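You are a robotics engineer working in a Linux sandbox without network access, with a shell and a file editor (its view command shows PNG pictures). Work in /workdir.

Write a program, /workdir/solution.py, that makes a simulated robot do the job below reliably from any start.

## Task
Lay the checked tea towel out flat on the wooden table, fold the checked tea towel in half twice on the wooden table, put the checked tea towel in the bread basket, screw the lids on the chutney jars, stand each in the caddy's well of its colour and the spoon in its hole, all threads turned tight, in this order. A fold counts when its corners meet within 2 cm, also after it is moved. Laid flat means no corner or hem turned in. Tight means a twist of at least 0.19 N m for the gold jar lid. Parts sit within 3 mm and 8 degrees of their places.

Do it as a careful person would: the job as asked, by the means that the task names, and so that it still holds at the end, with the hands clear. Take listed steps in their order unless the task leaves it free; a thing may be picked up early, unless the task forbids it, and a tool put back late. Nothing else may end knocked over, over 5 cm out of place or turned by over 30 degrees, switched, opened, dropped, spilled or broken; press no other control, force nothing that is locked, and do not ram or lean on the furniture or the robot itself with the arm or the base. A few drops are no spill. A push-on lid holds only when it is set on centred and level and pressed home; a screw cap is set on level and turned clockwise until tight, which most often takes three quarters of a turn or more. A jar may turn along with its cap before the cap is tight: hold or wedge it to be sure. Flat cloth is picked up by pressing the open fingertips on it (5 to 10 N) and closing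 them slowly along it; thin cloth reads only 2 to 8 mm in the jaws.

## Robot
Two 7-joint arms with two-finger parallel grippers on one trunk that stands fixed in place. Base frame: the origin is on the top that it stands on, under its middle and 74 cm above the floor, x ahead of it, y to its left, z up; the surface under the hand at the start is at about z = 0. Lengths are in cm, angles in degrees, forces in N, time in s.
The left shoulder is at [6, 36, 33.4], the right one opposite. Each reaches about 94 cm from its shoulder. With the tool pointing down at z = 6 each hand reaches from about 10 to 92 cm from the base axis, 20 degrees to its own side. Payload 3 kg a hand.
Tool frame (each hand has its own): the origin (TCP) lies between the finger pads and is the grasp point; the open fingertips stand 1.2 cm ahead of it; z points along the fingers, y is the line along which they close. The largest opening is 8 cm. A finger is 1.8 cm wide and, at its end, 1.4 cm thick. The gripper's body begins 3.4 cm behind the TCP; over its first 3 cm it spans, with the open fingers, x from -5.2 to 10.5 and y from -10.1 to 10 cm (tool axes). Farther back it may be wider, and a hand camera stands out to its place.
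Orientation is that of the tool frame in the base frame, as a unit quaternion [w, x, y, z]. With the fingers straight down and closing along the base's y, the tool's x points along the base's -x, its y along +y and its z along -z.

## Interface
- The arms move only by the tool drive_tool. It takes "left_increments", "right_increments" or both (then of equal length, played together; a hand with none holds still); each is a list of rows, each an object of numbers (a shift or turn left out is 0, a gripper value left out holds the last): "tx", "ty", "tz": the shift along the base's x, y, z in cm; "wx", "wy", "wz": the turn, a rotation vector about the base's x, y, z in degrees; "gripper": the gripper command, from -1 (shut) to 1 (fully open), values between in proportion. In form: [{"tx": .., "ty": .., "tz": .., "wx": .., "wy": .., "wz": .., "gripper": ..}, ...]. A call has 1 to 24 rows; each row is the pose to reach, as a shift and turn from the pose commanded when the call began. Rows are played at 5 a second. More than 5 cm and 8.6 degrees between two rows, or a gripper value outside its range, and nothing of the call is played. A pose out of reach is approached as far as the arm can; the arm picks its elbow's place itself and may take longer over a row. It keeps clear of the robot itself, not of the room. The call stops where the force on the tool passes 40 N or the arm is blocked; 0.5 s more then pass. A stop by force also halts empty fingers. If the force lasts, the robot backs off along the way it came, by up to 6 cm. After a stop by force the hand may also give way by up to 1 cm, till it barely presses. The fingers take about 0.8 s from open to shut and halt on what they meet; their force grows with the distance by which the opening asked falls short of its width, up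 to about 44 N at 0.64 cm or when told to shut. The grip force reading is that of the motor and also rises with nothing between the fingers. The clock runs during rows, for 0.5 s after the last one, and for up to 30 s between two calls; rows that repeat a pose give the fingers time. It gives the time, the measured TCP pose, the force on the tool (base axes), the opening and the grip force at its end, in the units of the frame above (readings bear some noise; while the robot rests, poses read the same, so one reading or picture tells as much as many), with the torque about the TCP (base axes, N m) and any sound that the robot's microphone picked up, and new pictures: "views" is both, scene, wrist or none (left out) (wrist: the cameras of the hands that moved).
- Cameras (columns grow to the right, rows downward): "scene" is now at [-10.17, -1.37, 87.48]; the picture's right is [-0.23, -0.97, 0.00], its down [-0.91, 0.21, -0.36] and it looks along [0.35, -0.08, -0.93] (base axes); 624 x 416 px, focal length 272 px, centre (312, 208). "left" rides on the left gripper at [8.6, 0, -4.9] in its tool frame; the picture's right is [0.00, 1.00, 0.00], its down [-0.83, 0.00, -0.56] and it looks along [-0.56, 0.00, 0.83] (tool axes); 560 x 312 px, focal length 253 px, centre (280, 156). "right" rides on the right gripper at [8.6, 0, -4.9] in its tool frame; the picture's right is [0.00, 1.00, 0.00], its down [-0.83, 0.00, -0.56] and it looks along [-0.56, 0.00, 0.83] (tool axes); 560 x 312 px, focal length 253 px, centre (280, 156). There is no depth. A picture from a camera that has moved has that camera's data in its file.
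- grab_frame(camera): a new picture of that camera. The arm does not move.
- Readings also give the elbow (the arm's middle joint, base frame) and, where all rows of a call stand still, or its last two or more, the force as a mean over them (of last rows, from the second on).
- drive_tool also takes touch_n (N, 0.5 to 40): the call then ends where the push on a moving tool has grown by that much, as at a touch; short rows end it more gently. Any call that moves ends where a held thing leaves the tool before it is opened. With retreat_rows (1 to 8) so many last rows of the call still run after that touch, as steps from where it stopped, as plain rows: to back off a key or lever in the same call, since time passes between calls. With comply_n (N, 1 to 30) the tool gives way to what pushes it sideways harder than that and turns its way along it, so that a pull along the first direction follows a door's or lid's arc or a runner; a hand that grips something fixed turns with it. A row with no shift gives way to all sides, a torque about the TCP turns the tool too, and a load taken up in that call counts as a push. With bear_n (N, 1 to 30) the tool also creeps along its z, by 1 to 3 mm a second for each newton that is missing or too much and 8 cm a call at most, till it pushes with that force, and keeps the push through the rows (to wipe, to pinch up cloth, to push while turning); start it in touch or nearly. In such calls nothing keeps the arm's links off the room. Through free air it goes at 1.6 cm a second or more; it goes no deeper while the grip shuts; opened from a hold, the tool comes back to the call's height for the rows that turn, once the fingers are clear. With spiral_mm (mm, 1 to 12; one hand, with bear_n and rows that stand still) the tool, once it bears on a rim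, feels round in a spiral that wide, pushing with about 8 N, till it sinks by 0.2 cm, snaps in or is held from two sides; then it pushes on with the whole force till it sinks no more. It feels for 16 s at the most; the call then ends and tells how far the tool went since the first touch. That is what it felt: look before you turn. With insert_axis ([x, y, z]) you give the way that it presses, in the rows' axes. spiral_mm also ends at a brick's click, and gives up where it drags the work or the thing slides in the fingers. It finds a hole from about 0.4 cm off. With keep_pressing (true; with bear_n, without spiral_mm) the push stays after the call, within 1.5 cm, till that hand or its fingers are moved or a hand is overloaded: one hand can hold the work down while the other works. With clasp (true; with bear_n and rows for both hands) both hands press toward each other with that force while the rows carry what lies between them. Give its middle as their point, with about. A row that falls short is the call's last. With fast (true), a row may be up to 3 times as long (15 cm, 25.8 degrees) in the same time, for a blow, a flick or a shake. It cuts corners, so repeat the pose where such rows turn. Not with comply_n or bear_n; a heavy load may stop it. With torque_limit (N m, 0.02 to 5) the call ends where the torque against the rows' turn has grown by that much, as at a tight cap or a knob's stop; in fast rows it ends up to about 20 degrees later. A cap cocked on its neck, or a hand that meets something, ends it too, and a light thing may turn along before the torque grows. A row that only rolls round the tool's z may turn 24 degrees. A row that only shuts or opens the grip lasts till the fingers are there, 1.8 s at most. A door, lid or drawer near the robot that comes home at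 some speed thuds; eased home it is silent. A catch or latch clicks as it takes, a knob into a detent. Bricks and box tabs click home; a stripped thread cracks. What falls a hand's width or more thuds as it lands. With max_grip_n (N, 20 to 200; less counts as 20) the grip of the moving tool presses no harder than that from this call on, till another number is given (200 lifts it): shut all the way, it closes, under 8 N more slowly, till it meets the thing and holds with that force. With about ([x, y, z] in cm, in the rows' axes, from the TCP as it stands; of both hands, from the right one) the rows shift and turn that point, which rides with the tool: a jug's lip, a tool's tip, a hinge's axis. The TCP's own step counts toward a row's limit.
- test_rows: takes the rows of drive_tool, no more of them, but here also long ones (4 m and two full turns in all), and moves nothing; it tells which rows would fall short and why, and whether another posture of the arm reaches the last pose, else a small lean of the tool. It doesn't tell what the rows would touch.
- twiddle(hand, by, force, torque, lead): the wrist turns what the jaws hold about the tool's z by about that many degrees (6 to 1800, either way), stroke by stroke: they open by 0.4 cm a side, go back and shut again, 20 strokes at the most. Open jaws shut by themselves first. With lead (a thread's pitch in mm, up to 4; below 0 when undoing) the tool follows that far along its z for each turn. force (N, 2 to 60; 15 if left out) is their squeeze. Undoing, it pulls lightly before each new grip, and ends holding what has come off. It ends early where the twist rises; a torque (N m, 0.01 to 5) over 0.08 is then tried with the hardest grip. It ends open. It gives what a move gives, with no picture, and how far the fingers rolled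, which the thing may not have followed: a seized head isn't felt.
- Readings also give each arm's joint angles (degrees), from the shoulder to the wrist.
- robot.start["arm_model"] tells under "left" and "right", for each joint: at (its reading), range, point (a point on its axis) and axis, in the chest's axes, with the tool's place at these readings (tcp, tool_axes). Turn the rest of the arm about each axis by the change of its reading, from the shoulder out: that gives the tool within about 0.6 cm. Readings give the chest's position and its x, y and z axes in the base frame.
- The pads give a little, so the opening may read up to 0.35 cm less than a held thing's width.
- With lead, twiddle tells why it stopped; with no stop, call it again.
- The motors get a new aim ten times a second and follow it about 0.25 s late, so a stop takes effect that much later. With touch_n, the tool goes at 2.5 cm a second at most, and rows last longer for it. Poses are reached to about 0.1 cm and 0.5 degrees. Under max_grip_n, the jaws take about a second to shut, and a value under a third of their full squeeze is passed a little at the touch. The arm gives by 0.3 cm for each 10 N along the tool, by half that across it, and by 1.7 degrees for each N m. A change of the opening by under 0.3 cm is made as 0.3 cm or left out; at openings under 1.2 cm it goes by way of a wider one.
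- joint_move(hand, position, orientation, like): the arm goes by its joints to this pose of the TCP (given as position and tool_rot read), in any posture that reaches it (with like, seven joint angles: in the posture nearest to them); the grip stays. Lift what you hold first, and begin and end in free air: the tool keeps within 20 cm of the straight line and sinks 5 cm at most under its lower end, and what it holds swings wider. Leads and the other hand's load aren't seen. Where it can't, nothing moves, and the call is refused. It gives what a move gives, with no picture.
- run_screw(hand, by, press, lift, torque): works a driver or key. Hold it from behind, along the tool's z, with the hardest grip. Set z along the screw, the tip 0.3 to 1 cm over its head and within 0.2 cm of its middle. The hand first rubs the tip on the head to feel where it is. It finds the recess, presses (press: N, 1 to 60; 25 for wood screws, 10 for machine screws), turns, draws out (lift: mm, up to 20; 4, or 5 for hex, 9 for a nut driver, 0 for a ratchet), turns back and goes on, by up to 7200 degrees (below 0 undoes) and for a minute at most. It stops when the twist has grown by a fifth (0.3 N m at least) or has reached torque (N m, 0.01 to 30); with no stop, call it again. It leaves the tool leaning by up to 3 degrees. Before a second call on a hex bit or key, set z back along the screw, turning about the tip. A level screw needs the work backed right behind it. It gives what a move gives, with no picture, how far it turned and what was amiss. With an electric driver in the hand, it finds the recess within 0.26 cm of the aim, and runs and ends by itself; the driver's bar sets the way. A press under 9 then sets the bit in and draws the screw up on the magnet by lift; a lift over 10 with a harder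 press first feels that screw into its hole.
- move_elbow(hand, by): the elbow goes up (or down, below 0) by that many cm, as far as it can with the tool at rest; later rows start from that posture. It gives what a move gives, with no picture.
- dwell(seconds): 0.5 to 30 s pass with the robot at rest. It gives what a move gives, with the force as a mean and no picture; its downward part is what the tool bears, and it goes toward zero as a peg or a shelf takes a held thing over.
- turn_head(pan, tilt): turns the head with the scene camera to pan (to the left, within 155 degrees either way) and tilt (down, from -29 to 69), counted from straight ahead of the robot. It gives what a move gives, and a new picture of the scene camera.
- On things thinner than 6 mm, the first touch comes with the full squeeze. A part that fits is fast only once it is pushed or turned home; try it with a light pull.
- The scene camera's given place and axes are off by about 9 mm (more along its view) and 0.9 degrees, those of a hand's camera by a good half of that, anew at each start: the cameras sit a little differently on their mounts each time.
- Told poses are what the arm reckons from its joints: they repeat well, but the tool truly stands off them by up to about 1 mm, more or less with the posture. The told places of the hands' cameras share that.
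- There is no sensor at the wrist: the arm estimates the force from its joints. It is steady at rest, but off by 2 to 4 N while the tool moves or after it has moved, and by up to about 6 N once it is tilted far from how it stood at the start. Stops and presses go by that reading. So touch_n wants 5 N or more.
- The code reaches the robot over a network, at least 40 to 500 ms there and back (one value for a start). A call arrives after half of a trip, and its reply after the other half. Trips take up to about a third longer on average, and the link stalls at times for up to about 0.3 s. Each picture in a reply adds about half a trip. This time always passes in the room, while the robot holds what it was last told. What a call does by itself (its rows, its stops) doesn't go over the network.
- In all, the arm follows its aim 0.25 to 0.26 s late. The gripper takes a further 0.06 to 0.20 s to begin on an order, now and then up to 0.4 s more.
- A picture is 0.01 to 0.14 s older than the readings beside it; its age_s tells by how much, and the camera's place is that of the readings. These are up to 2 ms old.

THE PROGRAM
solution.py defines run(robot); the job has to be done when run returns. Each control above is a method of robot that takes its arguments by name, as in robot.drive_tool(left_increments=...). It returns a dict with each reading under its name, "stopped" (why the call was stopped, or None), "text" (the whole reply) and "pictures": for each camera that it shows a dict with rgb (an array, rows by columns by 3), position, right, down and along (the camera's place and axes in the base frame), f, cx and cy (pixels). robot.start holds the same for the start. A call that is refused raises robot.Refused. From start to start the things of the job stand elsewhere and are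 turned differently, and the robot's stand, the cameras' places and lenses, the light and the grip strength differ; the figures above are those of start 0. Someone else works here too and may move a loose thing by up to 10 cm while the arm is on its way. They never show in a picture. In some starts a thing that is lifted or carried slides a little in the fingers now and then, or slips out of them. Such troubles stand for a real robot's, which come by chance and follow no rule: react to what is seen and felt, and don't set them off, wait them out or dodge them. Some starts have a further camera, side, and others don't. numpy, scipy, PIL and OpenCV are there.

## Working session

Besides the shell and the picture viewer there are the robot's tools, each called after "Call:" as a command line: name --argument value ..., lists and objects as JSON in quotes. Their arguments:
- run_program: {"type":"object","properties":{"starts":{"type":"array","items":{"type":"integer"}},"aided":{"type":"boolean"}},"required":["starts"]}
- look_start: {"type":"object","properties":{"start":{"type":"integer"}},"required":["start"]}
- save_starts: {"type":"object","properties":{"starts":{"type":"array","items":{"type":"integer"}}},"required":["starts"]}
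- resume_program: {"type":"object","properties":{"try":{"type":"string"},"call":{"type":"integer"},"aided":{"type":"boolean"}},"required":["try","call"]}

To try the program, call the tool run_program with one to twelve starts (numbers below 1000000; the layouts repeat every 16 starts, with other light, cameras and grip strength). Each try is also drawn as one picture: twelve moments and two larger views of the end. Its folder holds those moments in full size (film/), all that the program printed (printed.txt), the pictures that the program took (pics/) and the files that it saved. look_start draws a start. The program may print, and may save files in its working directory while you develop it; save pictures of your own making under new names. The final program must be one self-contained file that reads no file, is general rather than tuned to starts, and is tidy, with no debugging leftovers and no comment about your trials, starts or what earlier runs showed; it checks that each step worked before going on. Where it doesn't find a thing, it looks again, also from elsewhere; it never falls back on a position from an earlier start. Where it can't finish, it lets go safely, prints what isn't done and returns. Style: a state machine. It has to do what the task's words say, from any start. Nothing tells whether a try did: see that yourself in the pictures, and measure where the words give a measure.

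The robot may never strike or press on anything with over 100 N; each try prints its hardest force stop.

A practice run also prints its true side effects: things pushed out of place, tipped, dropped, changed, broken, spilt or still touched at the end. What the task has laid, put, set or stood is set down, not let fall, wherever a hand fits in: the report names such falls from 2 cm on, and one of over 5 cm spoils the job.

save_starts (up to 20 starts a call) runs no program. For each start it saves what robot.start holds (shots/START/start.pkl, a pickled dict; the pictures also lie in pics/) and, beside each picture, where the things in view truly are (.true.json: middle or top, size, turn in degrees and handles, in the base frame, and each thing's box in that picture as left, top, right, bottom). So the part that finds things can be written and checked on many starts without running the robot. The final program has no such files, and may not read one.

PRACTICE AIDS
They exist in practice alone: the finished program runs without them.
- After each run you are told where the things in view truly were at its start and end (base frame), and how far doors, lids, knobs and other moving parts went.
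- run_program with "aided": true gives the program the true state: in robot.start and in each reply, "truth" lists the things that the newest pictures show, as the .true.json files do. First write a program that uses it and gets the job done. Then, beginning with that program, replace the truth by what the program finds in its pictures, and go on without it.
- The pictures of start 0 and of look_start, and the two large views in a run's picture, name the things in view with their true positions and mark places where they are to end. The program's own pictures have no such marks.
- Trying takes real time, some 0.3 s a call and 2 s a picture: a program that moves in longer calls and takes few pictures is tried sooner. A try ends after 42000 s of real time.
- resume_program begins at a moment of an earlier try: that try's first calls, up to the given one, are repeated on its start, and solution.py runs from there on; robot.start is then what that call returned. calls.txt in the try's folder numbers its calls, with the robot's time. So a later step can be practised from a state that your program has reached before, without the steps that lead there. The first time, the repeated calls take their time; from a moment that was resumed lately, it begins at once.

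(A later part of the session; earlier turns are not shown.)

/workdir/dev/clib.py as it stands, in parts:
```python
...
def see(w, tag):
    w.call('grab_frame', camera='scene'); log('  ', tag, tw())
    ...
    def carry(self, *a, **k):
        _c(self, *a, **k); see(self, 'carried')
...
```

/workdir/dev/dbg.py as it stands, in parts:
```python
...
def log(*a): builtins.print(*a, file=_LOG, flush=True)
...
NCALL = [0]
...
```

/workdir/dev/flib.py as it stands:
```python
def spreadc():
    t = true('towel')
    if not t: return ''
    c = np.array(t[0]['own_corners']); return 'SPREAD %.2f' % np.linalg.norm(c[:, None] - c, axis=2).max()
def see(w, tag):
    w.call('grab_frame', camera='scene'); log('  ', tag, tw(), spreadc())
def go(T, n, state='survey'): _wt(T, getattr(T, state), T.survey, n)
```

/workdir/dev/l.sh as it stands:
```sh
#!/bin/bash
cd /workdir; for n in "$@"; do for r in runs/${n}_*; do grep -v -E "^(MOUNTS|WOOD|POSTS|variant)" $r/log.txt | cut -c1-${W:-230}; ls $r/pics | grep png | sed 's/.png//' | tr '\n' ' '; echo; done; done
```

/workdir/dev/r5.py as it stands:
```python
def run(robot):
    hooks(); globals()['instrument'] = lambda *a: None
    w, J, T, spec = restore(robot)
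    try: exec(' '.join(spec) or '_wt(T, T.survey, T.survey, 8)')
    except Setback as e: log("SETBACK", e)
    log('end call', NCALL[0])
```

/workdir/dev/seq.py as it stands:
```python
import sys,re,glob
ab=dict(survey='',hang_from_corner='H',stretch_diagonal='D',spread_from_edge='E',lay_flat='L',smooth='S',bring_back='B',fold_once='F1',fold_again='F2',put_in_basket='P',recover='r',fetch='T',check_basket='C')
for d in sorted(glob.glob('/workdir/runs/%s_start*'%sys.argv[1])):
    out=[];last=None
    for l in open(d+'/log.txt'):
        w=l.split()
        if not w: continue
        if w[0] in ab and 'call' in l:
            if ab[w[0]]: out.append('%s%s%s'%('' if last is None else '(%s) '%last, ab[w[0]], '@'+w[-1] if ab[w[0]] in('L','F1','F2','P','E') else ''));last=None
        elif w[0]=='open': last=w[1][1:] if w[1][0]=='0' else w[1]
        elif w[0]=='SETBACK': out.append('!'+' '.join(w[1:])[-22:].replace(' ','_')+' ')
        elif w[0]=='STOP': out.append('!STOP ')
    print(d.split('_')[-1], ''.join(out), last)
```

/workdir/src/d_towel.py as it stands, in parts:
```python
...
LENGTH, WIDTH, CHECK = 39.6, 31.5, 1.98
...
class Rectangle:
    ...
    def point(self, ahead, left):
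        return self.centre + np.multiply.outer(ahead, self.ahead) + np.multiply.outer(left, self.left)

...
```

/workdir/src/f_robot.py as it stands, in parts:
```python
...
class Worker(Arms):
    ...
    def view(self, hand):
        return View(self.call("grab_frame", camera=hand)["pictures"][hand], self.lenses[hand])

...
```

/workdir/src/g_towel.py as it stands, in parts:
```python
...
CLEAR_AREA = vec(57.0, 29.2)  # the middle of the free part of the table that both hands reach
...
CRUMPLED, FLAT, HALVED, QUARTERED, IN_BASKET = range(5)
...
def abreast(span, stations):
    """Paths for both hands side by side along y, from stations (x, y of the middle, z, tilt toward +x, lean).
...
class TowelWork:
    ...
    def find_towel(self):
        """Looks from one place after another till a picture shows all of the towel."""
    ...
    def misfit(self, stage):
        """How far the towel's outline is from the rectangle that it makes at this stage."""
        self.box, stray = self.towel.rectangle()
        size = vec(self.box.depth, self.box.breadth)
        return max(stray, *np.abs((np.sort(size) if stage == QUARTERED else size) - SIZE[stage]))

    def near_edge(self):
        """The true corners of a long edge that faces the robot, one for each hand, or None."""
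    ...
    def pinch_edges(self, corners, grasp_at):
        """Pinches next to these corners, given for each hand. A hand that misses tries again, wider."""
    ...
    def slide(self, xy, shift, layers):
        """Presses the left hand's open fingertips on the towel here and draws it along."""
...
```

View /tmp/m.png

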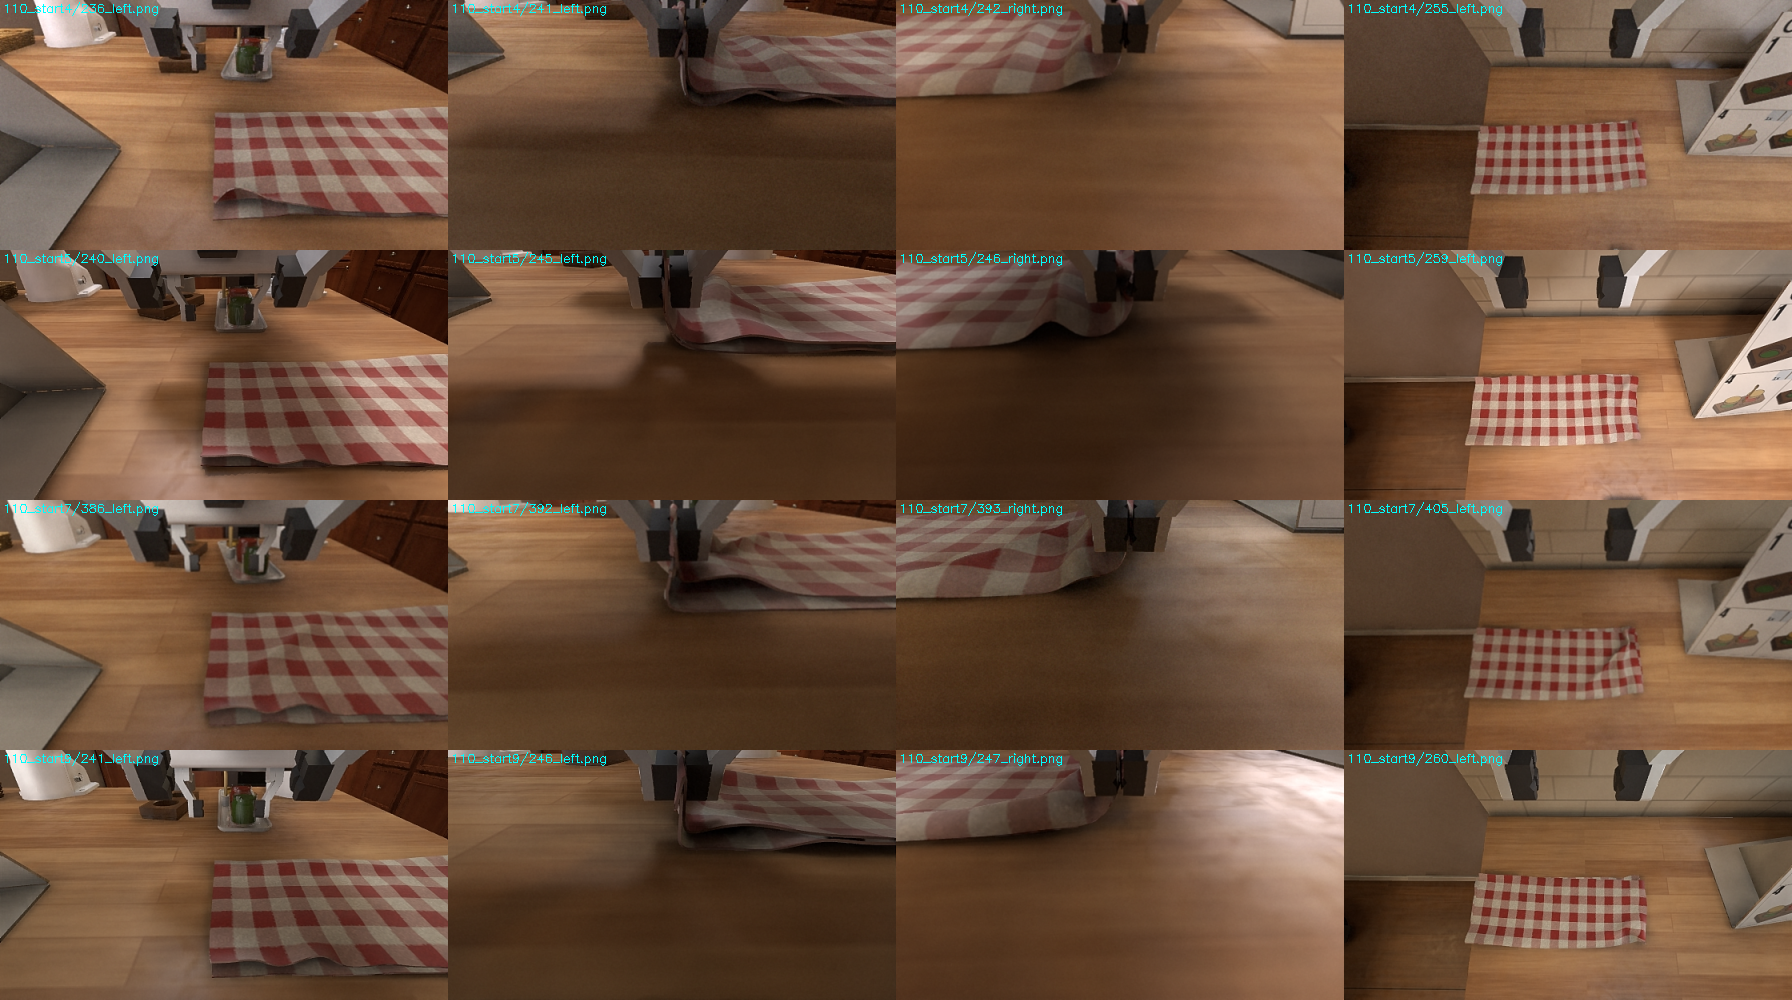

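```bash
cd /workdir; for s in 1 4 5 7 9 10; do tail -1 runs/110_start$s/log.txt; done; python3 dev/seq.py 090 | cut -c1-400; for s in 2 3 6; do awk '/^fold_once/{q=1} q' runs/090_start$s/log.txt | grep -m1 open | cut -c1-120;  grep -B3 -m1 '^fold_once' runs/090_start$s/log.txt | grep open; done; grep open runs/101_start3/log.txt | head -4; grep -n "def fold_once" -B22 -A26 old/g_towel*.py | cut -c1-170 | head -70; ls old
```

```text
end call 839 8248
end call 602 2917
end call 810 5608
end call 709 4441
end call 607 2554
end call 721 5972
start2 (.31) HD(.46) E@87(.69) L@110(.92) S(.92) S!STOP (.69) L@192(.96) S(.73) L@243(.97) F1@265(.50) F2@286(.26) P@313!id_not_take_all_layers r(.26) P@336!id_not_take_all_layers r!_30.0,_30.0,_0.0,_0.0] !_30.0,_30.0,_0.0,_0.0] r!_30.0,_30.0,_0.0,_0.0] !_30.0,_30.0,_0.0,_0.0] r!_30.0,_30.0,_0.0,_0.0] !_30.0,_30.0,_0.0,_0.0] r!_30.0,_30.0,_0.0,_0.0] !_30.0,_30.0,_0.0,_0.0] r!_30.0,_30.0,_0.0,_0.0]
start3 (.31) HD(.43) E@87(.68) L@110(.98) F1@132(.52) F2@153(.27) P@180!id_not_take_all_layers r(.27) P@203!_25.0,_90.0,_0.0,_0.0] r!_22.0,_90.0,_0.0,_0.0] !_30.0,_30.0,_0.0,_0.0] r!_22.0,_90.0,_0.0,_0.0] !_30.0,_30.0,_0.0,_0.0] r!_22.0,_90.0,_0.0,_0.0] !_30.0,_30.0,_0.0,_0.0] r!_22.0,_90.0,_0.0,_0.0] !_30.0,_30.0,_0.0,_0.0] r!_22.0,_90.0,_0.0,_0.0] !_30.0,_30.0,_0.0,_0.0] r!_22.0,_90.0,_0.0,_0.0]
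start6 (.31) HD(.44) E@87(.78) L@110(.98) S(.98) F1@140(.50) F2@161(.27) P@188!id_not_take_all_layers r(.26) P@209!id_not_take_all_layers r(.27) P@232!id_not_take_all_layers r(.27) P@255!id_not_take_all_layers r(.26) P@278!STOP !id_not_take_all_layers r(.27) P@301!_13.0,_87.4,_0.0,_0.0] r(.27) P@318!_13.0,_87.3,_0.0,_0.0] r(.27) P@335!_13.0,_87.3,_0.0,_0.0] r(.27) P@352!_13.0,_87.4,_0.0,_0.0] r(.2
start8 (.31) HD(.42) E@87(.70) L@110(.92) S(.91) S(.72) HD(.36) E@198(.30) HD(.38) E@251(.58) HD(.42) E@290(.60) HD(.34) E@342(.33) HD(.32) E@393(.43) HD!_the_hand_at_the_towel (.40) r(.38) HD(.36) E@459(.39) HD(.32) E@500(.71) HD(.45) E@551(.34) HD!_the_hand_at_the_towel (.45) r(.44) HD!_3.0,_-90.0,_0.0,_0.0] (.33) r(.32) HD(.32) E@664(.67) HD(.29) E@738(.53) HD(.31) E@776(.48) HD(.30) r None
         open 0.50 top 1.9 [[58.4,9.9,1.5],[56.8,11.9,0.1],[54.6,48.9,0.1],[58.5,48.8,0.7]] 
         open 0.97 top 1.3 [[68.3,9.0,0.9],[37.9,11.1,1.3],[39.4,49.1,0.6],[69.3,48.2,1.1]] 
         open 0.52 top 1.5 [[58.8,9.5,0.1],[59.1,9.4,0.3],[58.9,48.9,0.1],[58.5,48.9,0.1]] 
         open 0.98 top 1.2 [[39.9,9.6,0.2],[70.7,9.5,0.1],[70.5,49.2,0.1],[39.7,48.7,0.1]] 
         open 0.50 top 1.5 [[58.4,9.7,0.6],[59.2,10.7,0.8],[55.0,49.9,0.1],[58.2,43.4,0.9]] 
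         open 0.98 top 1.1 [[43.2,10.0,0.2],[73.6,9.6,0.2],[73.4,49.1,0.1],[42.7,48.7,0.1]] 
         open 1.00 top 0.9 [[42.4,10.5,0.1],[73.5,10.1,0.1],[73.5,49.8,0.1],[42.5,49.3,0.1]] 
   far_edge [59.47 29.96] -> [61.57 29.73] 0.2 open 0.59 top 19.4 [[44.1,10.2,18.0],[61.3,10.0,0.1],[61.0,49.3,0.1],[44.2,49.1,17.3]]
wipe_open  278.9 call 155
         open 0.51 top 1.7 [[61.4,10.0,1.1],[61.5,9.9,0.1],[60.4,49.5,0.1],[61.2,48.4,1.6]] 
old/g_towel_hang.py-378-        worker.carry(**abreast(min(span, self.span()), [(47, y, 18, 0, 0), (52, y, 33, 15, 15)]), step=4.0)
old/g_towel_hang.py-379-        worker.carry(**abreast(span, [(72, y, 33, 55, 15)]), step=4.0)
old/g_towel_hang.py-380-        worker.carry(**abreast(span, [(72, y, 29, 55, 15), (67, y, 26, 45, 15), (57, y, 16.5, 20, 10),
old/g_towel_hang.py-381-                                      (46, y, 5, 0, 0), (42, y, 1.75, 0, 0)]), step=2.5)
old/g_towel_hang.py-382-        worker.play({hand: [{"tx": -w / 2, "gripper": gripper_value(w)} for w in (0, 1.25, 2.5, 2.5)] for hand in HANDS})
old/g_towel_hang.py-383-        worker.release(HANDS, 2.5)
old/g_towel_hang.py-384-        self.laid = True
old/g_towel_hang.py-385-        return self.survey
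old/g_towel_hang.py-386-
old/g_towel_hang.py-387-    def smooth(self):
old/g_towel_hang.py-388-        """Slides the towel by its far edge, which draws out what is tucked under at the near one."""
old/g_towel_hang.py-389-        self.slide(self.box.point(self.box.depth / 2 - 2.2, 0), 3.5 * self.box.ahead, 1)
old/g_towel_hang.py-390-        return self.survey
old/g_towel_hang.py-391-
old/g_towel_hang.py-392-    def bring_back(self):
old/g_towel_hang.py-393-        """Slides the towel by its leading side to where the hands can work on it."""
old/g_towel_hang.py-394-        box = self.box
old/g_towel_hang.py-395-        shift = PLACE[self.stage] - box.centre
old/g_towel_hang.py-396-        room = vec(box.depth / 2 - 3.5, box.breadth / 2 - 3.5) / (np.abs([unit(shift) @ box.ahead, unit(shift) @ box.left]) + 1e-6)
old/g_towel_hang.py-397-        self.slide(box.centre + room.min() * unit(shift), shift, LAYERS[self.stage])
old/g_towel_hang.py-398-        return self.survey
old/g_towel_hang.py-399-
old/g_towel_hang.py:400:    def fold_once(self):
old/g_towel_hang.py-401-        """Lays the near edge on the far one."""
old/g_towel_hang.py-402-        holds = {"left": (LENGTH / 2 - 1.3, 0, 0), "right": (2.3 - LENGTH / 2, 8, -15)}
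old/g_towel_hang.py-403-        end, way = self.fold_over(self.box.ahead, WIDTH, LENGTH, holds, 18.5)
old/g_towel_hang.py-404-        self.worker.park("right")
old/g_towel_hang.py-405-        self.press_corner(end - 1.0 * way + (1.0 - LENGTH / 2) * left_of(way), way)
old/g_towel_hang.py-406-        return self.survey
old/g_towel_hang.py-407-
old/g_towel_hang.py-408-    def fold_again(self):
old/g_towel_hang.py-409-        """Lays the strip's right end on its left one. The hands lean apart to keep the wrists clear of each other."""
old/g_towel_hang.py-410-        self.worker.move(left=[pose((58, 36), 30, -90), pose((58, 34), 20, self.box.yaw - 180, 22)])
old/g_towel_hang.py-411-        self.fold_over(self.box.left, LENGTH, self.box.depth, {"left": (-6.4, 22, 22), "right": (6.2, 14, 14)}, 26.5)
old/g_towel_hang.py-412-        return self.survey
old/g_towel_hang.py-413-
old/g_towel_hang.py-414-    def put_in_basket(self):
old/g_towel_hang.py-415-        """Takes the towel by its last crease, hangs it beside the basket and trails it in over the rim."""
old/g_towel_hang.py-416-        worker, box, opening = self.worker, self.box, 4.4
old/g_towel_hang.py-417-        worker.park("left")
old/g_towel_hang.py-418-        self.look_at_basket()
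old/g_towel_hang.py-419-        pin = pose(box.point(0, 2.7 - box.breadth / 2), 0, box.yaw + 180)
old/g_towel_hang.py-420-        worker.travel("right", shifted(pin, -opening / 2 * box.left, 13), over=14, opening=opening)
old/g_towel_hang.py-421-        self.look_close("right")
old/g_towel_hang.py-422-        worker.scoop({"right": pin}, -box.left, opening, 4)
old/g_towel_hang.py-423-        if not worker.holds("right", 0.27, 1.5):
old/g_towel_hang.py-424-            raise Setback("the pinch did not take all layers")
old/g_towel_hang.py-425-        worker.carry(right=[shifted(pin, 1.5 * box.left, 12), pose(pin[:2] + (-4, 3), 25, 170)], step=2.5)
old/g_towel_hang.py-426-        outlook = pose(self.basket.point(17, 5), 30, self.basket.yaw - 90, 0, -35)
--
old/g_towel_tent.py-304-        worker.carry(**abreast(min(span, self.span()), [(47, y, 18, 0, 0), (52, y, 33, 15, 15)]), step=4.0)
old/g_towel_tent.py-305-        worker.carry(**abreast(span, [(72, y, 33, 55, 15)]), step=4.0)
old/g_towel_tent.py-306-        worker.carry(**abreast(span, [(72, y, 29, 55, 15), (67, y, 26, 45, 15), (57, y, 16.5, 20, 10),
old/g_towel_tent.py-307-                                      (46, y, 5, 0, 0), (42, y, 1.75, 0, 0)]), step=2.5)
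old/g_towel_tent.py-308-        worker.play({hand: [{"tx": -w / 2, "gripper": gripper_value(w)} for w in (0, 1.25, 2.5, 2.5)] for hand in HANDS})
old/g_towel_tent.py-309-        worker.release(HANDS, 2.5)
old/g_towel_tent.py-310-        self.laid = True
old/g_towel_tent.py-311-        return self.survey
old/g_towel_tent.py-312-
old/g_towel_tent.py-313-    def smooth(self):
old/g_towel_tent.py-314-        """Slides the towel by its far edge, which draws out what is tucked under at the near one."""
old/g_towel_tent.py-315-        self.slide(self.box.point(self.box.depth / 2 - 2.2, 0), 3.5 * self.box.ahead, 1)
old/g_towel_tent.py-316-        return self.survey
old/g_towel_tent.py-317-
old/g_towel_tent.py-318-    def bring_back(self):
old/g_towel_tent.py-319-        """Slides the towel by its leading side to where the hands can work on it."""
old/g_towel_tent.py-320-        box = self.box
old/g_towel_tent.py-321-        shift = PLACE[self.stage] - box.centre
old/g_towel_tent.py-322-        room = vec(box.depth / 2 - 3.5, box.breadth / 2 - 3.5) / (np.abs([unit(shift) @ box.ahead, unit(shift) @ box.left]) + 1e-6)
old/g_towel_tent.py-323-        self.slide(box.centre + room.min() * unit(shift), shift, LAYERS[self.stage])
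f_robot_tent.py
g_towel_hang.py
g_towel_tent.py
```

```bash
cd /workdir; cat > dev/f7.py <<'E'
def seesaw(T, n=2):
    for i in range(n):
        T.find_towel(); T.misfit(FLAT); b = T.box
        far = b.point(b.depth / 2, 0)[0]
        T.slide(b.point(b.depth / 2 - 2.6, 0), (75.5 - far) * b.ahead, 1)
        T.find_towel(); T.misfit(FLAT); b = T.box
        near = b.point(-b.depth / 2, 0)[0]
        T.slide(b.point(4.0 - b.depth / 2, 0), (37.3 - near) * b.ahead, 1)
        T.find_towel(); log('misfit', T.misfit(FLAT), NCALL[0])
        if T.misfit(FLAT) < 1: break
E
dev/build.sh dev/clib.py dev/flib.py dev/f7.py src/z_main.py dev/full.py dev/r5.py; printf "110_start1 0 1 136 seesaw(T)\n110_start7 0 1 150 seesaw(T)\n" > dev/resume.txt; echo 0 > dev/variant.txt; cat src/d_towel.py
```

```text
# ---------------------------------------------------------------- finding the towel

LENGTH, WIDTH, CHECK = 39.6, 31.5, 1.98
FINGER_ROW = 228  # a hand camera sees its own fingers below this row


class Corner:
    """A point of the towel's outline, the heading from it into the cloth, and how like a true corner it looks."""

    def __init__(self, xy, inward, likeness):
        self.xy, self.inward, self.likeness = xy, inward, likeness


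class Rectangle:
    """A rectangle on the table; `ahead` is the direction of its sides that lies nearest to x."""

    def __init__(self, centre, yaw, depth, breadth):
        self.centre, self.yaw, self.depth, self.breadth = centre, yaw, depth, breadth
        self.ahead, self.left = toward(yaw), toward(yaw + 90)

    def point(self, ahead, left):
        return self.centre + np.multiply.outer(ahead, self.ahead) + np.multiply.outer(left, self.left)

    def corners(self):
        return self.point(self.depth / 2 * vec(-1, -1, 1, 1), self.breadth / 2 * vec(-1, 1, 1, -1))


def checks(along, across):
    """The redness of the weave at these distances from the outer edges of a red check."""
    first, second = (np.clip(0.5 + 1.5 * np.sin(np.pi * d / CHECK), 0, 1) for d in (along, across))
    return 0.25 * (first + second) + 0.5 * first * second


def correlation(a, b):
    a, b = (x - x.mean(axis=-1, keepdims=True) for x in (a, b))
    return (a * b).sum(axis=-1) / np.sqrt((a * a).sum(axis=-1) * (b * b).sum(axis=-1) + 1e-9)


class Towel:
    """The towel as one picture shows it, mapped onto the level z. Its red checks tell it from other things."""

    def __init__(self, view, near, reach=32.0, z=0.15, last_row=FINGER_ROW):
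        grid = self.grid = Grid(near - reach, near + reach, 0.14)
        colours = view.sample(grid.xy, z)
        seen = np.isfinite(colours[..., 0]) & (view.project(with_height(grid.xy, z))[..., 1] < last_row)
        red, yellow = (np.where(seen, tint, 0).astype(np.float32)
                       for tint in view.tint(cv2.GaussianBlur(np.nan_to_num(colours), (0, 0), 1.0)))
        self.redness = red
        spots = cv2.morphologyEx(((red > 0.12) & (red - yellow > 0.3)).astype(np.uint8), cv2.MORPH_OPEN, grid.disc(0.3))
        labels, count = ndimage.label(cv2.dilate(spots, grid.disc(2.2)))
        numbers = [ndimage.label(spots * (labels == label))[1] for label in range(1, count + 1)]
        self.found = max(numbers, default=0) >= 3
        if not self.found:
            return
        mask = self.cloth_around(spots * (labels == 1 + np.argmax(numbers)), red, yellow, seen)
        contour = max(cv2.findContours(mask, cv2.RETR_EXTERNAL, cv2.CHAIN_APPROX_NONE)[0], key=cv2.contourArea)
        self.mask = cv2.drawContours(np.zeros_like(mask), [contour], 0, 1, cv2.FILLED)
        self.soft_mask = cv2.GaussianBlur(self.mask.astype(np.float32), (0, 0), 1.0)
        self.outline = grid.low + grid.cell * contour[:, 0]
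        self.centre = grid.xy[self.mask > 0].mean(axis=0)
        self.area = self.mask.sum() * grid.cell ** 2
        self.in_sight = cv2.erode(seen.astype(np.uint8), grid.disc(0.7), borderValue=0)
        self.whole = bool(self.in_sight[contour[:, 0, 1], contour[:, 0, 0]].all())

    def cloth_around(self, spots, red, yellow, seen):
        """Cloth is less yellow than the wood next to it, even where that shines."""
        grid = self.grid
        distance = ndimage.distance_transform_edt(spots == 0) * grid.cell
        core = cv2.morphologyEx(spots, cv2.MORPH_CLOSE, grid.disc(2.4)) > 0
        shade = yellow - 0.6 * np.maximum(red - yellow - 0.15, 0)
        cloth = grid.mean_where(shade, core & (cv2.dilate(spots, grid.disc(0.3)) == 0), 2.0)
        shade = np.minimum(shade - cloth, 0.3)
        wood = grid.mean_over(cv2.dilate(grid.mean_over(shade * seen, 0.4), grid.disc(1.5)), 0.8)
        for _ in range(3):
            mask = seen & (((shade < wood / 2) & (distance < 3.4)) | (core & (shade < 0.09)))
            mask = cv2.morphologyEx(mask.astype(np.uint8), cv2.MORPH_OPEN, grid.disc(0.15))
            bare = seen & (ndimage.binary_fill_holes(cv2.dilate(mask, grid.disc(0.3))) == 0) & (shade > 0.02)
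            wood = grid.mean_where(shade, bare, 0.6)
        return mask

    def corners(self, least=0.72):
        """The true corners that lie flat and free, the clearest first."""
        cover = self.grid.at(self.grid.mean_over(self.mask, 2.0), self.outline)
        peaks = (cover == ndimage.minimum_filter1d(cover, 31, mode="wrap")) & (cover > 0.15) & (cover < 0.4)
        peaks &= self.grid.at(self.in_sight, self.outline) > 0.9
        fitted = sorted((self.fit_corner(xy) for xy in self.outline[peaks]), key=lambda corner: -corner.likeness)
        return [corner for i, corner in enumerate(fitted)
                if corner.likeness > least and all(norm(corner.xy - other.xy) > 2 for other in fitted[:i])]

    def inward_at(self, xy, radius):
        close = (self.mask > 0) & (np.linalg.norm(self.grid.xy - xy, axis=2) < radius)
        return heading(self.grid.xy[close].mean(axis=0) - xy)

    def fit_corner(self, guess):
        """Fits two square edges to the outline here and compares the cloth between them with the weave."""
        steps = np.arange(0.3, 4.6, 0.3)
        rim = np.concatenate([np.c_[steps, 0 * steps + gap] for gap in (0.2, 0.45, -0.2, -0.45)])
        rim, side = np.r_[rim, rim[:, ::-1]], np.tile(np.sign(rim[:, 1]), 2)
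        shifts, inward = np.arange(-0.75, 0.76, 0.15), self.inward_at(guess, 3.5)
        places = guess + np.array(list(itertools.product(shifts, shifts)))
        best = (-1.0,)
        for angle in inward + np.arange(-12, 12.1, 2):
            edges = np.array([toward(angle - 45), toward(angle + 45)])
            fits = (2 * self.grid.at(self.soft_mask, places[:, None] + rim @ edges) - 1) @ side / len(side)
            best = max(best, (fits.max(), angle, places[fits.argmax()], edges), key=lambda trial: trial[0])
        fit, angle, xy, edges = best
        patch = np.array(list(itertools.product(steps, steps)))
        weaves = np.array([checks(*(patch + CHECK * vec(*phase)).T) for phase in itertools.product((0, 1), (0, 1))])
        return Corner(xy, angle, min(fit, correlation(weaves, self.grid.at(self.redness, xy + patch @ edges)).max()))

    def tip(self, direction):
        """The end of the towel in this direction: a true corner if one lies there, else its farthest point."""
        reach = self.outline @ direction
        corners = [corner for corner in self.corners(0.6) if corner.xy @ direction > reach.max() - 2.5]
        xy = self.outline[reach.argmax()]
        return corners[0] if corners else Corner(xy, self.inward_at(xy, 7.0), 0.0)

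    def rectangle(self):
        """The rectangle along the outline's four sides, and how far the outline strays from it."""
        centre, _, angle = cv2.minAreaRect(self.outline.astype(np.float32))
        centre, yaw = np.array(centre), nearest_turn(angle, 0.0, 90.0)
        for _ in range(3):
            local = (self.outline - centre) @ np.array([toward(yaw), toward(yaw + 90)]).T
            sides = np.c_[local, -local]
            nearest = (sides - sides.max(axis=0)).argmax(axis=1)
            offsets = np.array([np.median(sides[nearest == i, i]) for i in range(4)])
            across, gaps = (sides[np.arange(len(sides)), (nearest + k) % 4] for k in (1, 0))
            gaps = gaps - offsets[nearest]
            centre = centre + (offsets[:2] - offsets[2:]) / 2 @ np.array([toward(yaw), toward(yaw + 90)])
            yaw -= math.degrees(np.clip(gaps, -0.5, 0.5) @ across / (across @ across))
        box = Rectangle(centre, yaw, *(offsets[:2] + offsets[2:] + self.grid.cell))
        missing = max(np.linalg.norm(self.outline - corner, axis=1).min() for corner in box.corners())
        return box, max(np.abs(gaps).max(), missing - 0.3)

    def evenness(self, box):
        """How well the worst patch of the rectangle shows one regular weave that runs along its sides."""
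        steps = np.arange(-2.8, 2.9, 0.4)
        patch = np.array(list(itertools.product(steps, steps)))
        phases = np.arange(0, 2 * CHECK, CHECK / 6)
        weaves = np.array([checks(*(patch + phase).T) for phase in itertools.product(phases, phases)])
        spans = [np.linspace(3.4 - size / 2, size / 2 - 3.4, round(size / 3.5)) for size in (box.depth, box.breadth)]
        return min(correlation(weaves, self.grid.at(self.redness, box.point(*(patch + middle).T))).max()
                   for middle in itertools.product(*spans))
```

Call:
resume_program --try "110_start1" --call 136 --aided true

```text
start 1: the program ran to its end; ended at 260 s after 16 calls; force stops 1, the hardest at 66 N; side effects: naan towel is still touched; picture: runs/111_start1/film.png
truly, at the start (base frame, cm): checked tea towel middle [22.6, -24.2, 1.8], its own corners [[19.6, -16.6, 0.1], [14.1, -22.2, 2.0], [29.0, -35.4, 0.3], [36.9, -20.6, 0.1]], 31% lying open; wooden table top [36.9, -26.2, 0.0], turned -90.0 degrees; wooden caddy middle [23.9, 1.7, 1.2], turned -74.0 degrees; cilantro chutney jar middle [30.9, 18.0, 3.0], turned -93.0 degrees; tomato chutney jar middle [23.2, 18.5, 3.0], turned -93.0 degrees; chutney spoon middle [19.1, 15.5, 6.3], turned -93.0 degrees; gold jar lid middle [15.4, 18.9, 1.1], turned -93.0 degrees; gold jar lid middle [7.6, 19.4, 1.1], turned -93.0 degrees; leaflet middle [63.5, -19.4, 13.3], turned -84.0 degrees; bread basket middle [16.4, -58.5, 2.0], turned -92.0 degrees
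truly, at the end (base frame, cm): checked tea towel middle [52.9, 29.3, 0.2], its own corners [[38.2, 9.8, 0.2], [62.4, 10.0, 0.1], [62.6, 48.7, 0.6], [38.2, 49.2, 0.1]], 89% lying open; wooden table top [36.9, -26.2, 0.0], turned -90.0 degrees; wooden caddy middle [23.9, 1.7, 1.2], turned -74.0 degrees; cilantro chutney jar middle [30.9, 18.0, 3.0], turned -93.0 degrees; tomato chutney jar middle [23.2, 18.5, 3.0], turned -93.0 degrees; chutney spoon middle [19.1, 15.5, 6.3], turned -93.0 degrees; gold jar lid middle [15.4, 18.9, 1.1], turned -93.0 degrees; gold jar lid middle [7.6, 19.4, 1.1], turned -93.0 degrees; narrow dish middle [19.3, 18.7, 1.3], turned -93.0 degrees; bread basket middle [16.4, -58.5, 2.0], turned -92.0 degrees
```

```bash
cd /workdir; dev/l.sh 111
```

```text
['110_start1', '0', '1', '136', 'seesaw(T)']
   look l True [53.42 29.54] 28.4x39.6 y0.1 s0.91 e0.87 (67.2,9.4|0.75) (39.6,49.4|0.74) (67.3,49.7|0.73) 
         open 0.88 top 1.4 [[40.2,10.1,0.3],[63.9,10.0,0.1],[64.2,49.2,0.6],[39.6,49.0,0.2]] 
   look l True [61.22 29.47] 28.4x39.3 y0.4 s0.89 e0.89 (74.6,49.9|0.89) (47.3,49.2|0.84) (74.3,9.2|0.77) (47.8,9.5|0.72) 
         open 0.89 top 1.5 [[47.7,10.1,0.1],[71.3,10.2,0.1],[71.4,48.9,0.7],[47.3,48.9,0.1]] 
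  STOP 260.0 stopped in row 1 (left hand): the force on the tool passed its limit at 66 N (the readings are from after the stop); the commanded pose is n
SETBACK stopped in row 1 (left hand): the force on the tool passed its limit at 66 N (the readings are from after the stop)
end call 152
167_left 170_left 179_left 
```

```bash
cd /workdir; tail -5 runs/111_start1/calls.txt; cat > dev/f7.py <<'E'
def lay(T, stations, look=True, step=2.5, top=(72, 33, 55, 15)):
    w = T.worker; T.find_towel()
    T.pinch_edges(T.near_edge(), near_grasp)
    span, y = LENGTH - 4.2, CLEAR_AREA[1]
    w.carry(**abreast(min(span, T.span()), [(47, y, 18, 0, 0), (52, y, 33, 15, 15)]), step=4.0); see(w, 'up'); log('call', NCALL[0])
    lay2(T, stations, look, step, top)
def lay2(T, stations, look=True, step=2.5, top=(72, 33, 55, 15)):
    w = T.worker; span, y = LENGTH - 4.2, CLEAR_AREA[1]
    w.carry(**abreast(span, [(top[0], y, *top[1:])]), step=4.0)
    if look:
        see(w, 'far'); w.view('left'); w.view('right')
        for s in stations:
            w.carry(**abreast(span, [(s[0], y, *s[1:])]), step=step); see(w, str(s)); w.view('left')
    else: w.carry(**abreast(span, [(s[0], y, *s[1:]) for s in stations]), step=step); see(w, 'laid')
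OLD = [(72, 29, 55, 15), (67, 26, 45, 15), (57, 16.5, 20, 10), (46, 5, 0, 0)]
E
dev/build.sh dev/clib.py dev/flib.py dev/f7.py src/z_main.py dev/full.py dev/r5.py; printf "110_start1 0 0 114 lay(T,OLD)\n110_start7 0 0 128 lay(T,OLD)\n" > dev/resume.txt; echo 0 > dev/variant.txt
```

```text
148 250.2 s test_rows
149 253.0 s drive_tool
150 254.8 s drive_tool
151 258.2 s drive_tool
152 260.0 s drive_tool
```

Call:
resume_program --try "110_start1" --call 114 --aided true

```text
start 1: the program ran to its end; ended at 229 s after 32 calls; force stops 0; side effects: naan towel is still touched; picture: runs/112_start1/film.png
truly, at the start (base frame, cm): checked tea towel middle [22.6, -24.2, 1.8], its own corners [[19.6, -16.6, 0.1], [14.1, -22.2, 2.0], [29.0, -35.4, 0.3], [36.9, -20.6, 0.1]], 31% lying open; wooden table top [36.9, -26.2, 0.0], turned -90.0 degrees; wooden caddy middle [23.9, 1.7, 1.2], turned -74.0 degrees; cilantro chutney jar middle [30.9, 18.0, 3.0], turned -93.0 degrees; tomato chutney jar middle [23.2, 18.5, 3.0], turned -93.0 degrees; chutney spoon middle [19.1, 15.5, 6.3], turned -93.0 degrees; gold jar lid middle [15.4, 18.9, 1.1], turned -93.0 degrees; gold jar lid middle [7.6, 19.4, 1.1], turned -93.0 degrees; leaflet middle [63.5, -19.4, 13.3], turned -84.0 degrees; bread basket middle [16.4, -58.5, 2.0], turned -92.0 degrees
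truly, at the end (base frame, cm): checked tea towel middle [58.3, 29.3, 0.9], its own corners [[46.0, 10.3, 3.0], [72.9, 9.6, 0.2], [73.8, 48.8, 0.1], [45.9, 48.8, 3.8]], 91% lying open; wooden table top [36.9, -26.2, 0.0], turned -90.0 degrees; wooden caddy middle [23.9, 1.7, 1.2], turned -74.0 degrees; cilantro chutney jar middle [30.9, 18.0, 3.0], turned -93.0 degrees; tomato chutney jar middle [23.2, 18.5, 3.0], turned -93.0 degrees; chutney spoon middle [19.1, 15.5, 6.3], turned -93.0 degrees; gold jar lid middle [15.4, 18.9, 1.1], turned -93.0 degrees; gold jar lid middle [7.6, 19.4, 1.1], turned -93.0 degrees; narrow dish middle [19.3, 18.7, 1.3], turned -93.0 degrees; leaflet middle [63.5, -19.4, 13.3], turned -84.0 degrees; leaflet middle [68.1, 21.0, -20.2], turned -90.0 degrees
```

Call:
resume_program --try "110_start7" --call 128 --aided true

```text
start 7: the program crashed; ended at 180 s after 3 calls; force stops 0; side effects: none; picture: runs/113_start7/film.png
truly, at the start (base frame, cm): checked tea towel middle [22.6, -24.2, 1.8], its own corners [[19.6, -16.6, 0.1], [14.1, -22.2, 2.0], [29.0, -35.4, 0.3], [36.9, -20.6, 0.1]], 31% lying open; wooden table top [36.9, -26.2, 0.0], turned -90.0 degrees; bread basket top [18.5, -58.3, 0.5], turned -86.0 degrees; wooden caddy middle [18.1, 4.0, 1.2], turned -104.0 degrees; cilantro chutney jar middle [30.9, 20.2, 3.0], turned -84.0 degrees; tomato chutney jar middle [23.2, 19.4, 3.0], turned -84.0 degrees; chutney spoon middle [19.6, 15.8, 6.3], turned -84.0 degrees; gold jar lid middle [15.4, 18.5, 1.1], turned -84.0 degrees; gold jar lid middle [7.7, 17.6, 1.1], turned -84.0 degrees; leaflet middle [64.2, -19.4, 13.3], turned -94.0 degrees; bread basket middle [18.5, -58.3, 2.0],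 turned -86.0 degrees
truly, at the end (base frame, cm): checked tea towel middle [57.9, 29.4, 0.7], its own corners [[48.8, 8.2, 0.1], [65.7, 21.0, 0.3], [69.3, 49.2, 0.1], [43.0, 46.2, 0.3]], 71% lying open; wooden table top [36.9, -26.2, 0.0], turned -90.0 degrees; bread basket top [18.5, -58.3, 0.5], turned -86.0 degrees; wooden caddy middle [18.1, 4.0, 1.2], turned -104.0 degrees; cilantro chutney jar middle [30.9, 20.2, 3.0], turned -84.0 degrees; tomato chutney jar middle [23.2, 19.4, 3.0], turned -84.0 degrees; chutney spoon middle [19.6, 15.8, 6.3], turned -84.0 degrees; gold jar lid middle [15.4, 18.5, 1.1], turned -84.0 degrees; gold jar lid middle [7.7, 17.6, 1.1], turned -84.0 degrees; bread basket middle [18.5, -58.3, 2.0], turned -86.0 degrees
Traceback (most recent call last):
  File "solution.py", line 1926, in run
    try: exec(' '.join(spec) or '_wt(T, T.survey, T.survey, 8)')
         ~~~~^^^^^^^^^^^^^^^^^^^^^^^^^^^^^^^^^^^^^^^^^^^^^^^^^^^
  File "<string>", line 1, in <module>
  File "solution.py", line 1825, in lay
    T.pinch_edges(T.near_edge(), near_grasp)
    ~~~~~~~~~~~~~^^^^^^^^^^^^^^^^^^^^^^^^^^^
  File "solution.py", line 1017, in pinch_edges
    grasps = self.hover({hand: grasp_at(hand, corner) for hand, corner in corners.items()}, EDGE_OPENING)
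                                                                          ^^^^^^^^^^^^^
AttributeError: 'NoneType' object has no attribute 'items'
```

```bash
cd /workdir; dev/l.sh 112 113
```

```text
['110_start1', '0', '0', '114', 'lay(T,OLD)']
   look l True [56.92 29.13] 26.6x36.2 y4.0 s7.80 e0.18 (48.2,8.0|0.89) (42.8,46.8|0.86) 
         open 0.71 top 4.8 [[48.2,8.1,0.1],[62.1,18.8,0.2],[65.5,49.4,0.6],[42.7,46.9,0.1]] 
   press l F9.1 dz0.01 r0.49 r F6.3 dz-0.03 r-0.78
   pinch l [ 44.44  44.89 -88.71] w0.24 r [ 49.09  10.59 111.88] w0.23
   up open 0.13 top 33.2 [[52.3,10.3,31.4],[51.0,9.9,3.8],[52.7,48.8,3.2],[52.3,48.4,31.8]] SPREAD 47.72
call 130
   far open 0.14 top 33.1 [[73.5,9.8,31.8],[70.9,10.5,4.4],[75.3,49.0,4.0],[73.0,48.8,32.1]] SPREAD 48.09
   (72, 29, 55, 15) open 0.13 top 29.1 [[73.4,9.9,28.0],[72.3,10.1,0.6],[75.4,48.9,0.2],[73.0,48.8,28.2]] SPREAD 47.94
   (67, 26, 45, 15) open 0.25 top 26.1 [[68.2,9.8,24.6],[73.2,11.4,0.9],[74.7,48.8,0.1],[67.9,48.8,25.0]] SPREAD 46.51
   (57, 16.5, 20, 10) open 0.58 top 16.7 [[57.5,10.1,14.7],[72.8,9.7,0.2],[74.2,48.6,0.1],[57.4,48.7,15.3]] SPREAD 44.57
   (46, 5, 0, 0) open 0.91 top 5.8 [[46.0,10.3,3.0],[72.9,9.6,0.2],[73.8,48.8,0.1],[45.9,48.8,3.8]] SPREAD 47.73
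end call 146
141_left 144_left 151_left 152_right 159_scene 161_scene 162_left 163_right 165_scene 166_left 168_scene 169_left 171_scene 172_left 174_scene 175_left 
['110_start7', '0', '0', '128', 'lay(T,OLD)']
   look l True [57.02 29.07] 27.9x34.8 y2.6 s7.93 e0.21 (48.8,8.1|0.89) (43.1,46.4|0.86) (69.8,49.3|0.70) 
         open 0.71 top 4.3 [[48.8,8.2,0.1],[65.7,21.0,0.3],[69.3,49.2,0.1],[43.0,46.2,0.3]] 
153_left 156_left 
```

```bash
cd /workdir; cat dev/data.py dev/v6.py dev/env.py; cat src/b_view.py | sed -n 1,97p; ls runs/110_start7/pics | head -30 | tr '\n' ' '; cat runs/110_start7/pics/110_left.json | head -c 700
```

```text
import json,pickle,glob,os,re,numpy as np,cv2
def pics(d):
    """[(name, picture dict, truth list)]"""
    times={int(l.split()[0]):float(l.split()[1]) for l in open(d+'/calls.txt') if l[0].isdigit()}
    T=pickle.load(open(d+'/truth.pkl','rb')) if os.path.exists(d+'/truth.pkl') else None
    out=[]
    for f in sorted(glob.glob(d+'/pics/*.png')):
        n=os.path.basename(f)[:-4]; k=int(n.split('_')[0])
        if k==0: continue
        j=json.load(open(f[:-4]+'.json')); j['rgb']=cv2.imread(f)[...,::-1].copy()
        out.append([n,j,None,k])
    if T:
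        G=[t[1] for t in T if t[0] is None]
        if len(G)==len(out)-1 and len(out)>10: G.insert(10,G[9])
        for o,g in zip(out,G): o[2]=g
    return [o[:3] for o in out]
def grid(ims,cols,out,labels=None):
    h=max(i.shape[0] for i in ims); w=max(i.shape[1] for i in ims); R=(len(ims)+cols-1)//cols
    M=np.zeros((R*h,cols*w,3),np.uint8)
    for k,i in enumerate(ims):
        if i.ndim==2: i=np.dstack([i]*3)
        i=np.ascontiguousarray(np.clip(i,0,255).astype(np.uint8)[...,::-1])
        if labels: cv2.putText(i,str(labels[k]),(2,11),0,.4,(255,255,0))
        M[k//cols*h:k//cols*h+i.shape[0],k%cols*w:k%cols*w+i.shape[1]]=i
    cv2.imwrite(out,M)
# usage: v6.py cols run[:a-b,c]... : maps of towel pictures using logged mounts
exec(open('/workdir/dev/v4.py').read().split("if __name__")[0])
import sys,warnings; warnings.simplefilter('ignore')
def loglens(d):
    L={h:Lens() for h in HANDS}
    for line in open('runs/%s/log.txt'%d):
        k,_,v=line.partition(' ')
        if k=='MOUNTS':
            for l,m in zip(L.values(),eval(v)): l.mount=np.array(m)
        if k=='WOOD':
            for l,m in zip(L.values(),eval(v)): l.wood=np.array(m)
    return L
if __name__=='__main__':
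  ims=[];lab=[]
  for d in sys.argv[2:]:
    d,*sel=d.split(':'); P=pics('runs/'+d); L=loglens(d)
    for n,p,t in P:
        k=int(n.split('_')[0])
        if 'scene' in n or (sel and not any(int(a.split('-')[0])<=k<=int(a.split('-')[-1]) for a in sel[0].split(','))) or (not sel and k<56): continue
        if not sel and p['position'][2]<25: continue
        v=View(p,L[n.split('_')[1]]); c=v.ground(vec(280,115),0); tw=tt(t or [],'towel')
        lo,hi=((34,0),(80,52)) if c[1]>0 else (c-(23,26),c+(23,26))
        T=Towel(v,(vec(*lo)+hi)/2); ims.append(draw(v,T,lo,hi,.17,tw[0]['own_corners'] if tw else None,.5)); lab.append(d[:3]+'/'+d[9:]+' '+n)
  grid(ims,int(sys.argv[1]),'/tmp/m.png',lab)
import sys,glob; sys.path.insert(0,'/workdir/dev')
from data import pics,grid
for _f in sorted(glob.glob('/workdir/src/[a-y]_*.py')): exec(compile(open(_f).read(),_f,'exec'))
np.set_printoptions(precision=2,suppress=True,linewidth=200)
def tt(T,name): return [t for t in T if name in t['name'] and 'centre' in t]


# ---------------------------------------------------------------- pictures

CAMERA_MOUNT = vec(8.6, 0.0, -4.9)


def view_pose(xy, height, yaw, lean=-30.0):
    """The hand's pose that puts its camera at this height straight over xy."""
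    p = pose(xy, height, yaw, lean)
    p[:3] -= rotation(p).apply(CAMERA_MOUNT)
    return p


class Lens:
    """What has been learnt about one camera: how it sits on its mount, and how it sees the table's colour."""

    def __init__(self):
        self.mount = np.zeros(6)
        self.wood = None


class View:
    """One picture with the place and axes of its camera."""

    def __init__(self, picture, lens):
        self.lens = lens
        self.rgb = np.asarray(picture["rgb"], np.float32)
        self.f, self.centre = picture["f"], vec(picture["cx"], picture["cy"]) - 0.5
        self.told_position = np.array(picture["position"], float)
        self.told_axes = Rotation.from_matrix(np.array([picture["right"], picture["down"], picture["along"]]).T)
        if lens.wood is None:
            lens.wood = np.median(log_chroma(self.rgb).reshape(-1, 2), axis=0)

    @property
    def position(self):
        return self.told_position + self.told_axes.apply(self.lens.mount[:3])

    @property
    def axes(self):
        return (self.told_axes * Rotation.from_rotvec(self.lens.mount[3:], degrees=True)).as_matrix()

    def project(self, points):
        local = (points - self.position) @ self.axes
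        return self.centre + self.f * local[..., :2] / np.maximum(local[..., 2:], 1e-3)

    def ground(self, pixels, z):
        """Where the rays of these pixels meet the level z."""
        slopes = (np.asarray(pixels, float) - self.centre) / self.f
        rays = np.concatenate([slopes, np.ones_like(slopes[..., :1])], axis=-1) @ self.axes.T
        return self.position[:2] + rays[..., :2] * (z - self.position[2]) / rays[..., 2:]

    def sample(self, xy, z):
        """The colours at a grid of places; NaN outside the picture."""
        pixels = self.project(with_height(xy, z)).astype(np.float32)
        return cv2.remap(self.rgb, np.clip(pixels, -9, 9999), None, cv2.INTER_LINEAR, borderValue=(np.nan,) * 3)

    def tint(self, rgb):
        """Redness and yellowness of colours, counted from the table's."""
        chroma = log_chroma(rgb) - self.lens.wood
        return chroma[..., 0], chroma[..., 1]


def with_height(xy, z):
    xy = np.asarray(xy, float)
    return np.concatenate([xy, np.broadcast_to(np.asarray(z, float), xy.shape[:-1])[..., None]], axis=-1)


def log_chroma(rgb):
    logs = np.log(rgb + 6.0)
    return logs[..., :2] - logs[..., 1:]


class Grid:
    """A map of part of the table; rows run along y and columns along x."""

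    def __init__(self, low, high, cell):
        self.low, self.cell = np.array(low, float), cell
        self.xy = np.stack(np.meshgrid(*(np.arange(a, b, cell) for a, b in zip(low, high))), axis=-1)

    def disc(self, radius):
        n = round(radius / self.cell)
        return (np.hypot(*np.mgrid[-n:n + 1, -n:n + 1]) <= radius / self.cell).astype(np.uint8)

    def mean_over(self, image, radius):
        disc = self.disc(radius).astype(np.float32)
        return cv2.filter2D(image.astype(np.float32), -1, disc / disc.sum(), borderType=cv2.BORDER_CONSTANT)

    def mean_where(self, image, valid, spread):
        """The mean of the valid cells round each cell; far from them, the mean of them all."""
        total, weight = (cv2.GaussianBlur(np.float32(part), (0, 0), spread / self.cell) for part in (image * valid, valid))
        return (total + 1e-3 * total.sum() / max(weight.sum(), 1e-6)) / (weight + 1e-3)

    def at(self, image, xy):
        """The image's values at these places; zero off the map."""
        cells = (np.asarray(xy, float) - self.low) / self.cell
        return ndimage.map_coordinates(image.astype(np.float32), [cells[..., 1], cells[..., 0]], order=1)
000_left.json 000_left.png 000_right.json 000_right.png 000_scene.json 000_scene.png 000_side.json 000_side.png 005_right.json 005_right.png 008_right.json 008_right.png 012_right.json 012_right.png 015_right.json 015_right.png 018_right.json 018_right.png 022_right.json 022_right.png 025_right.json 025_right.png 031_left.json 031_left.png 035_left.json 035_left.png 038_left.json 038_left.png 041_left.json 041_left.png {"position": [49.59, 29.21, 47.01], "right": [0.0007, 1.0, 0.0039], "down": [0.9628, -0.0017, 0.2704], "along": [0.2704, 0.0036, -0.9628], "f": 253.4, "cx": 280.0, "cy": 156.0, "age_s": 0.093}
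```

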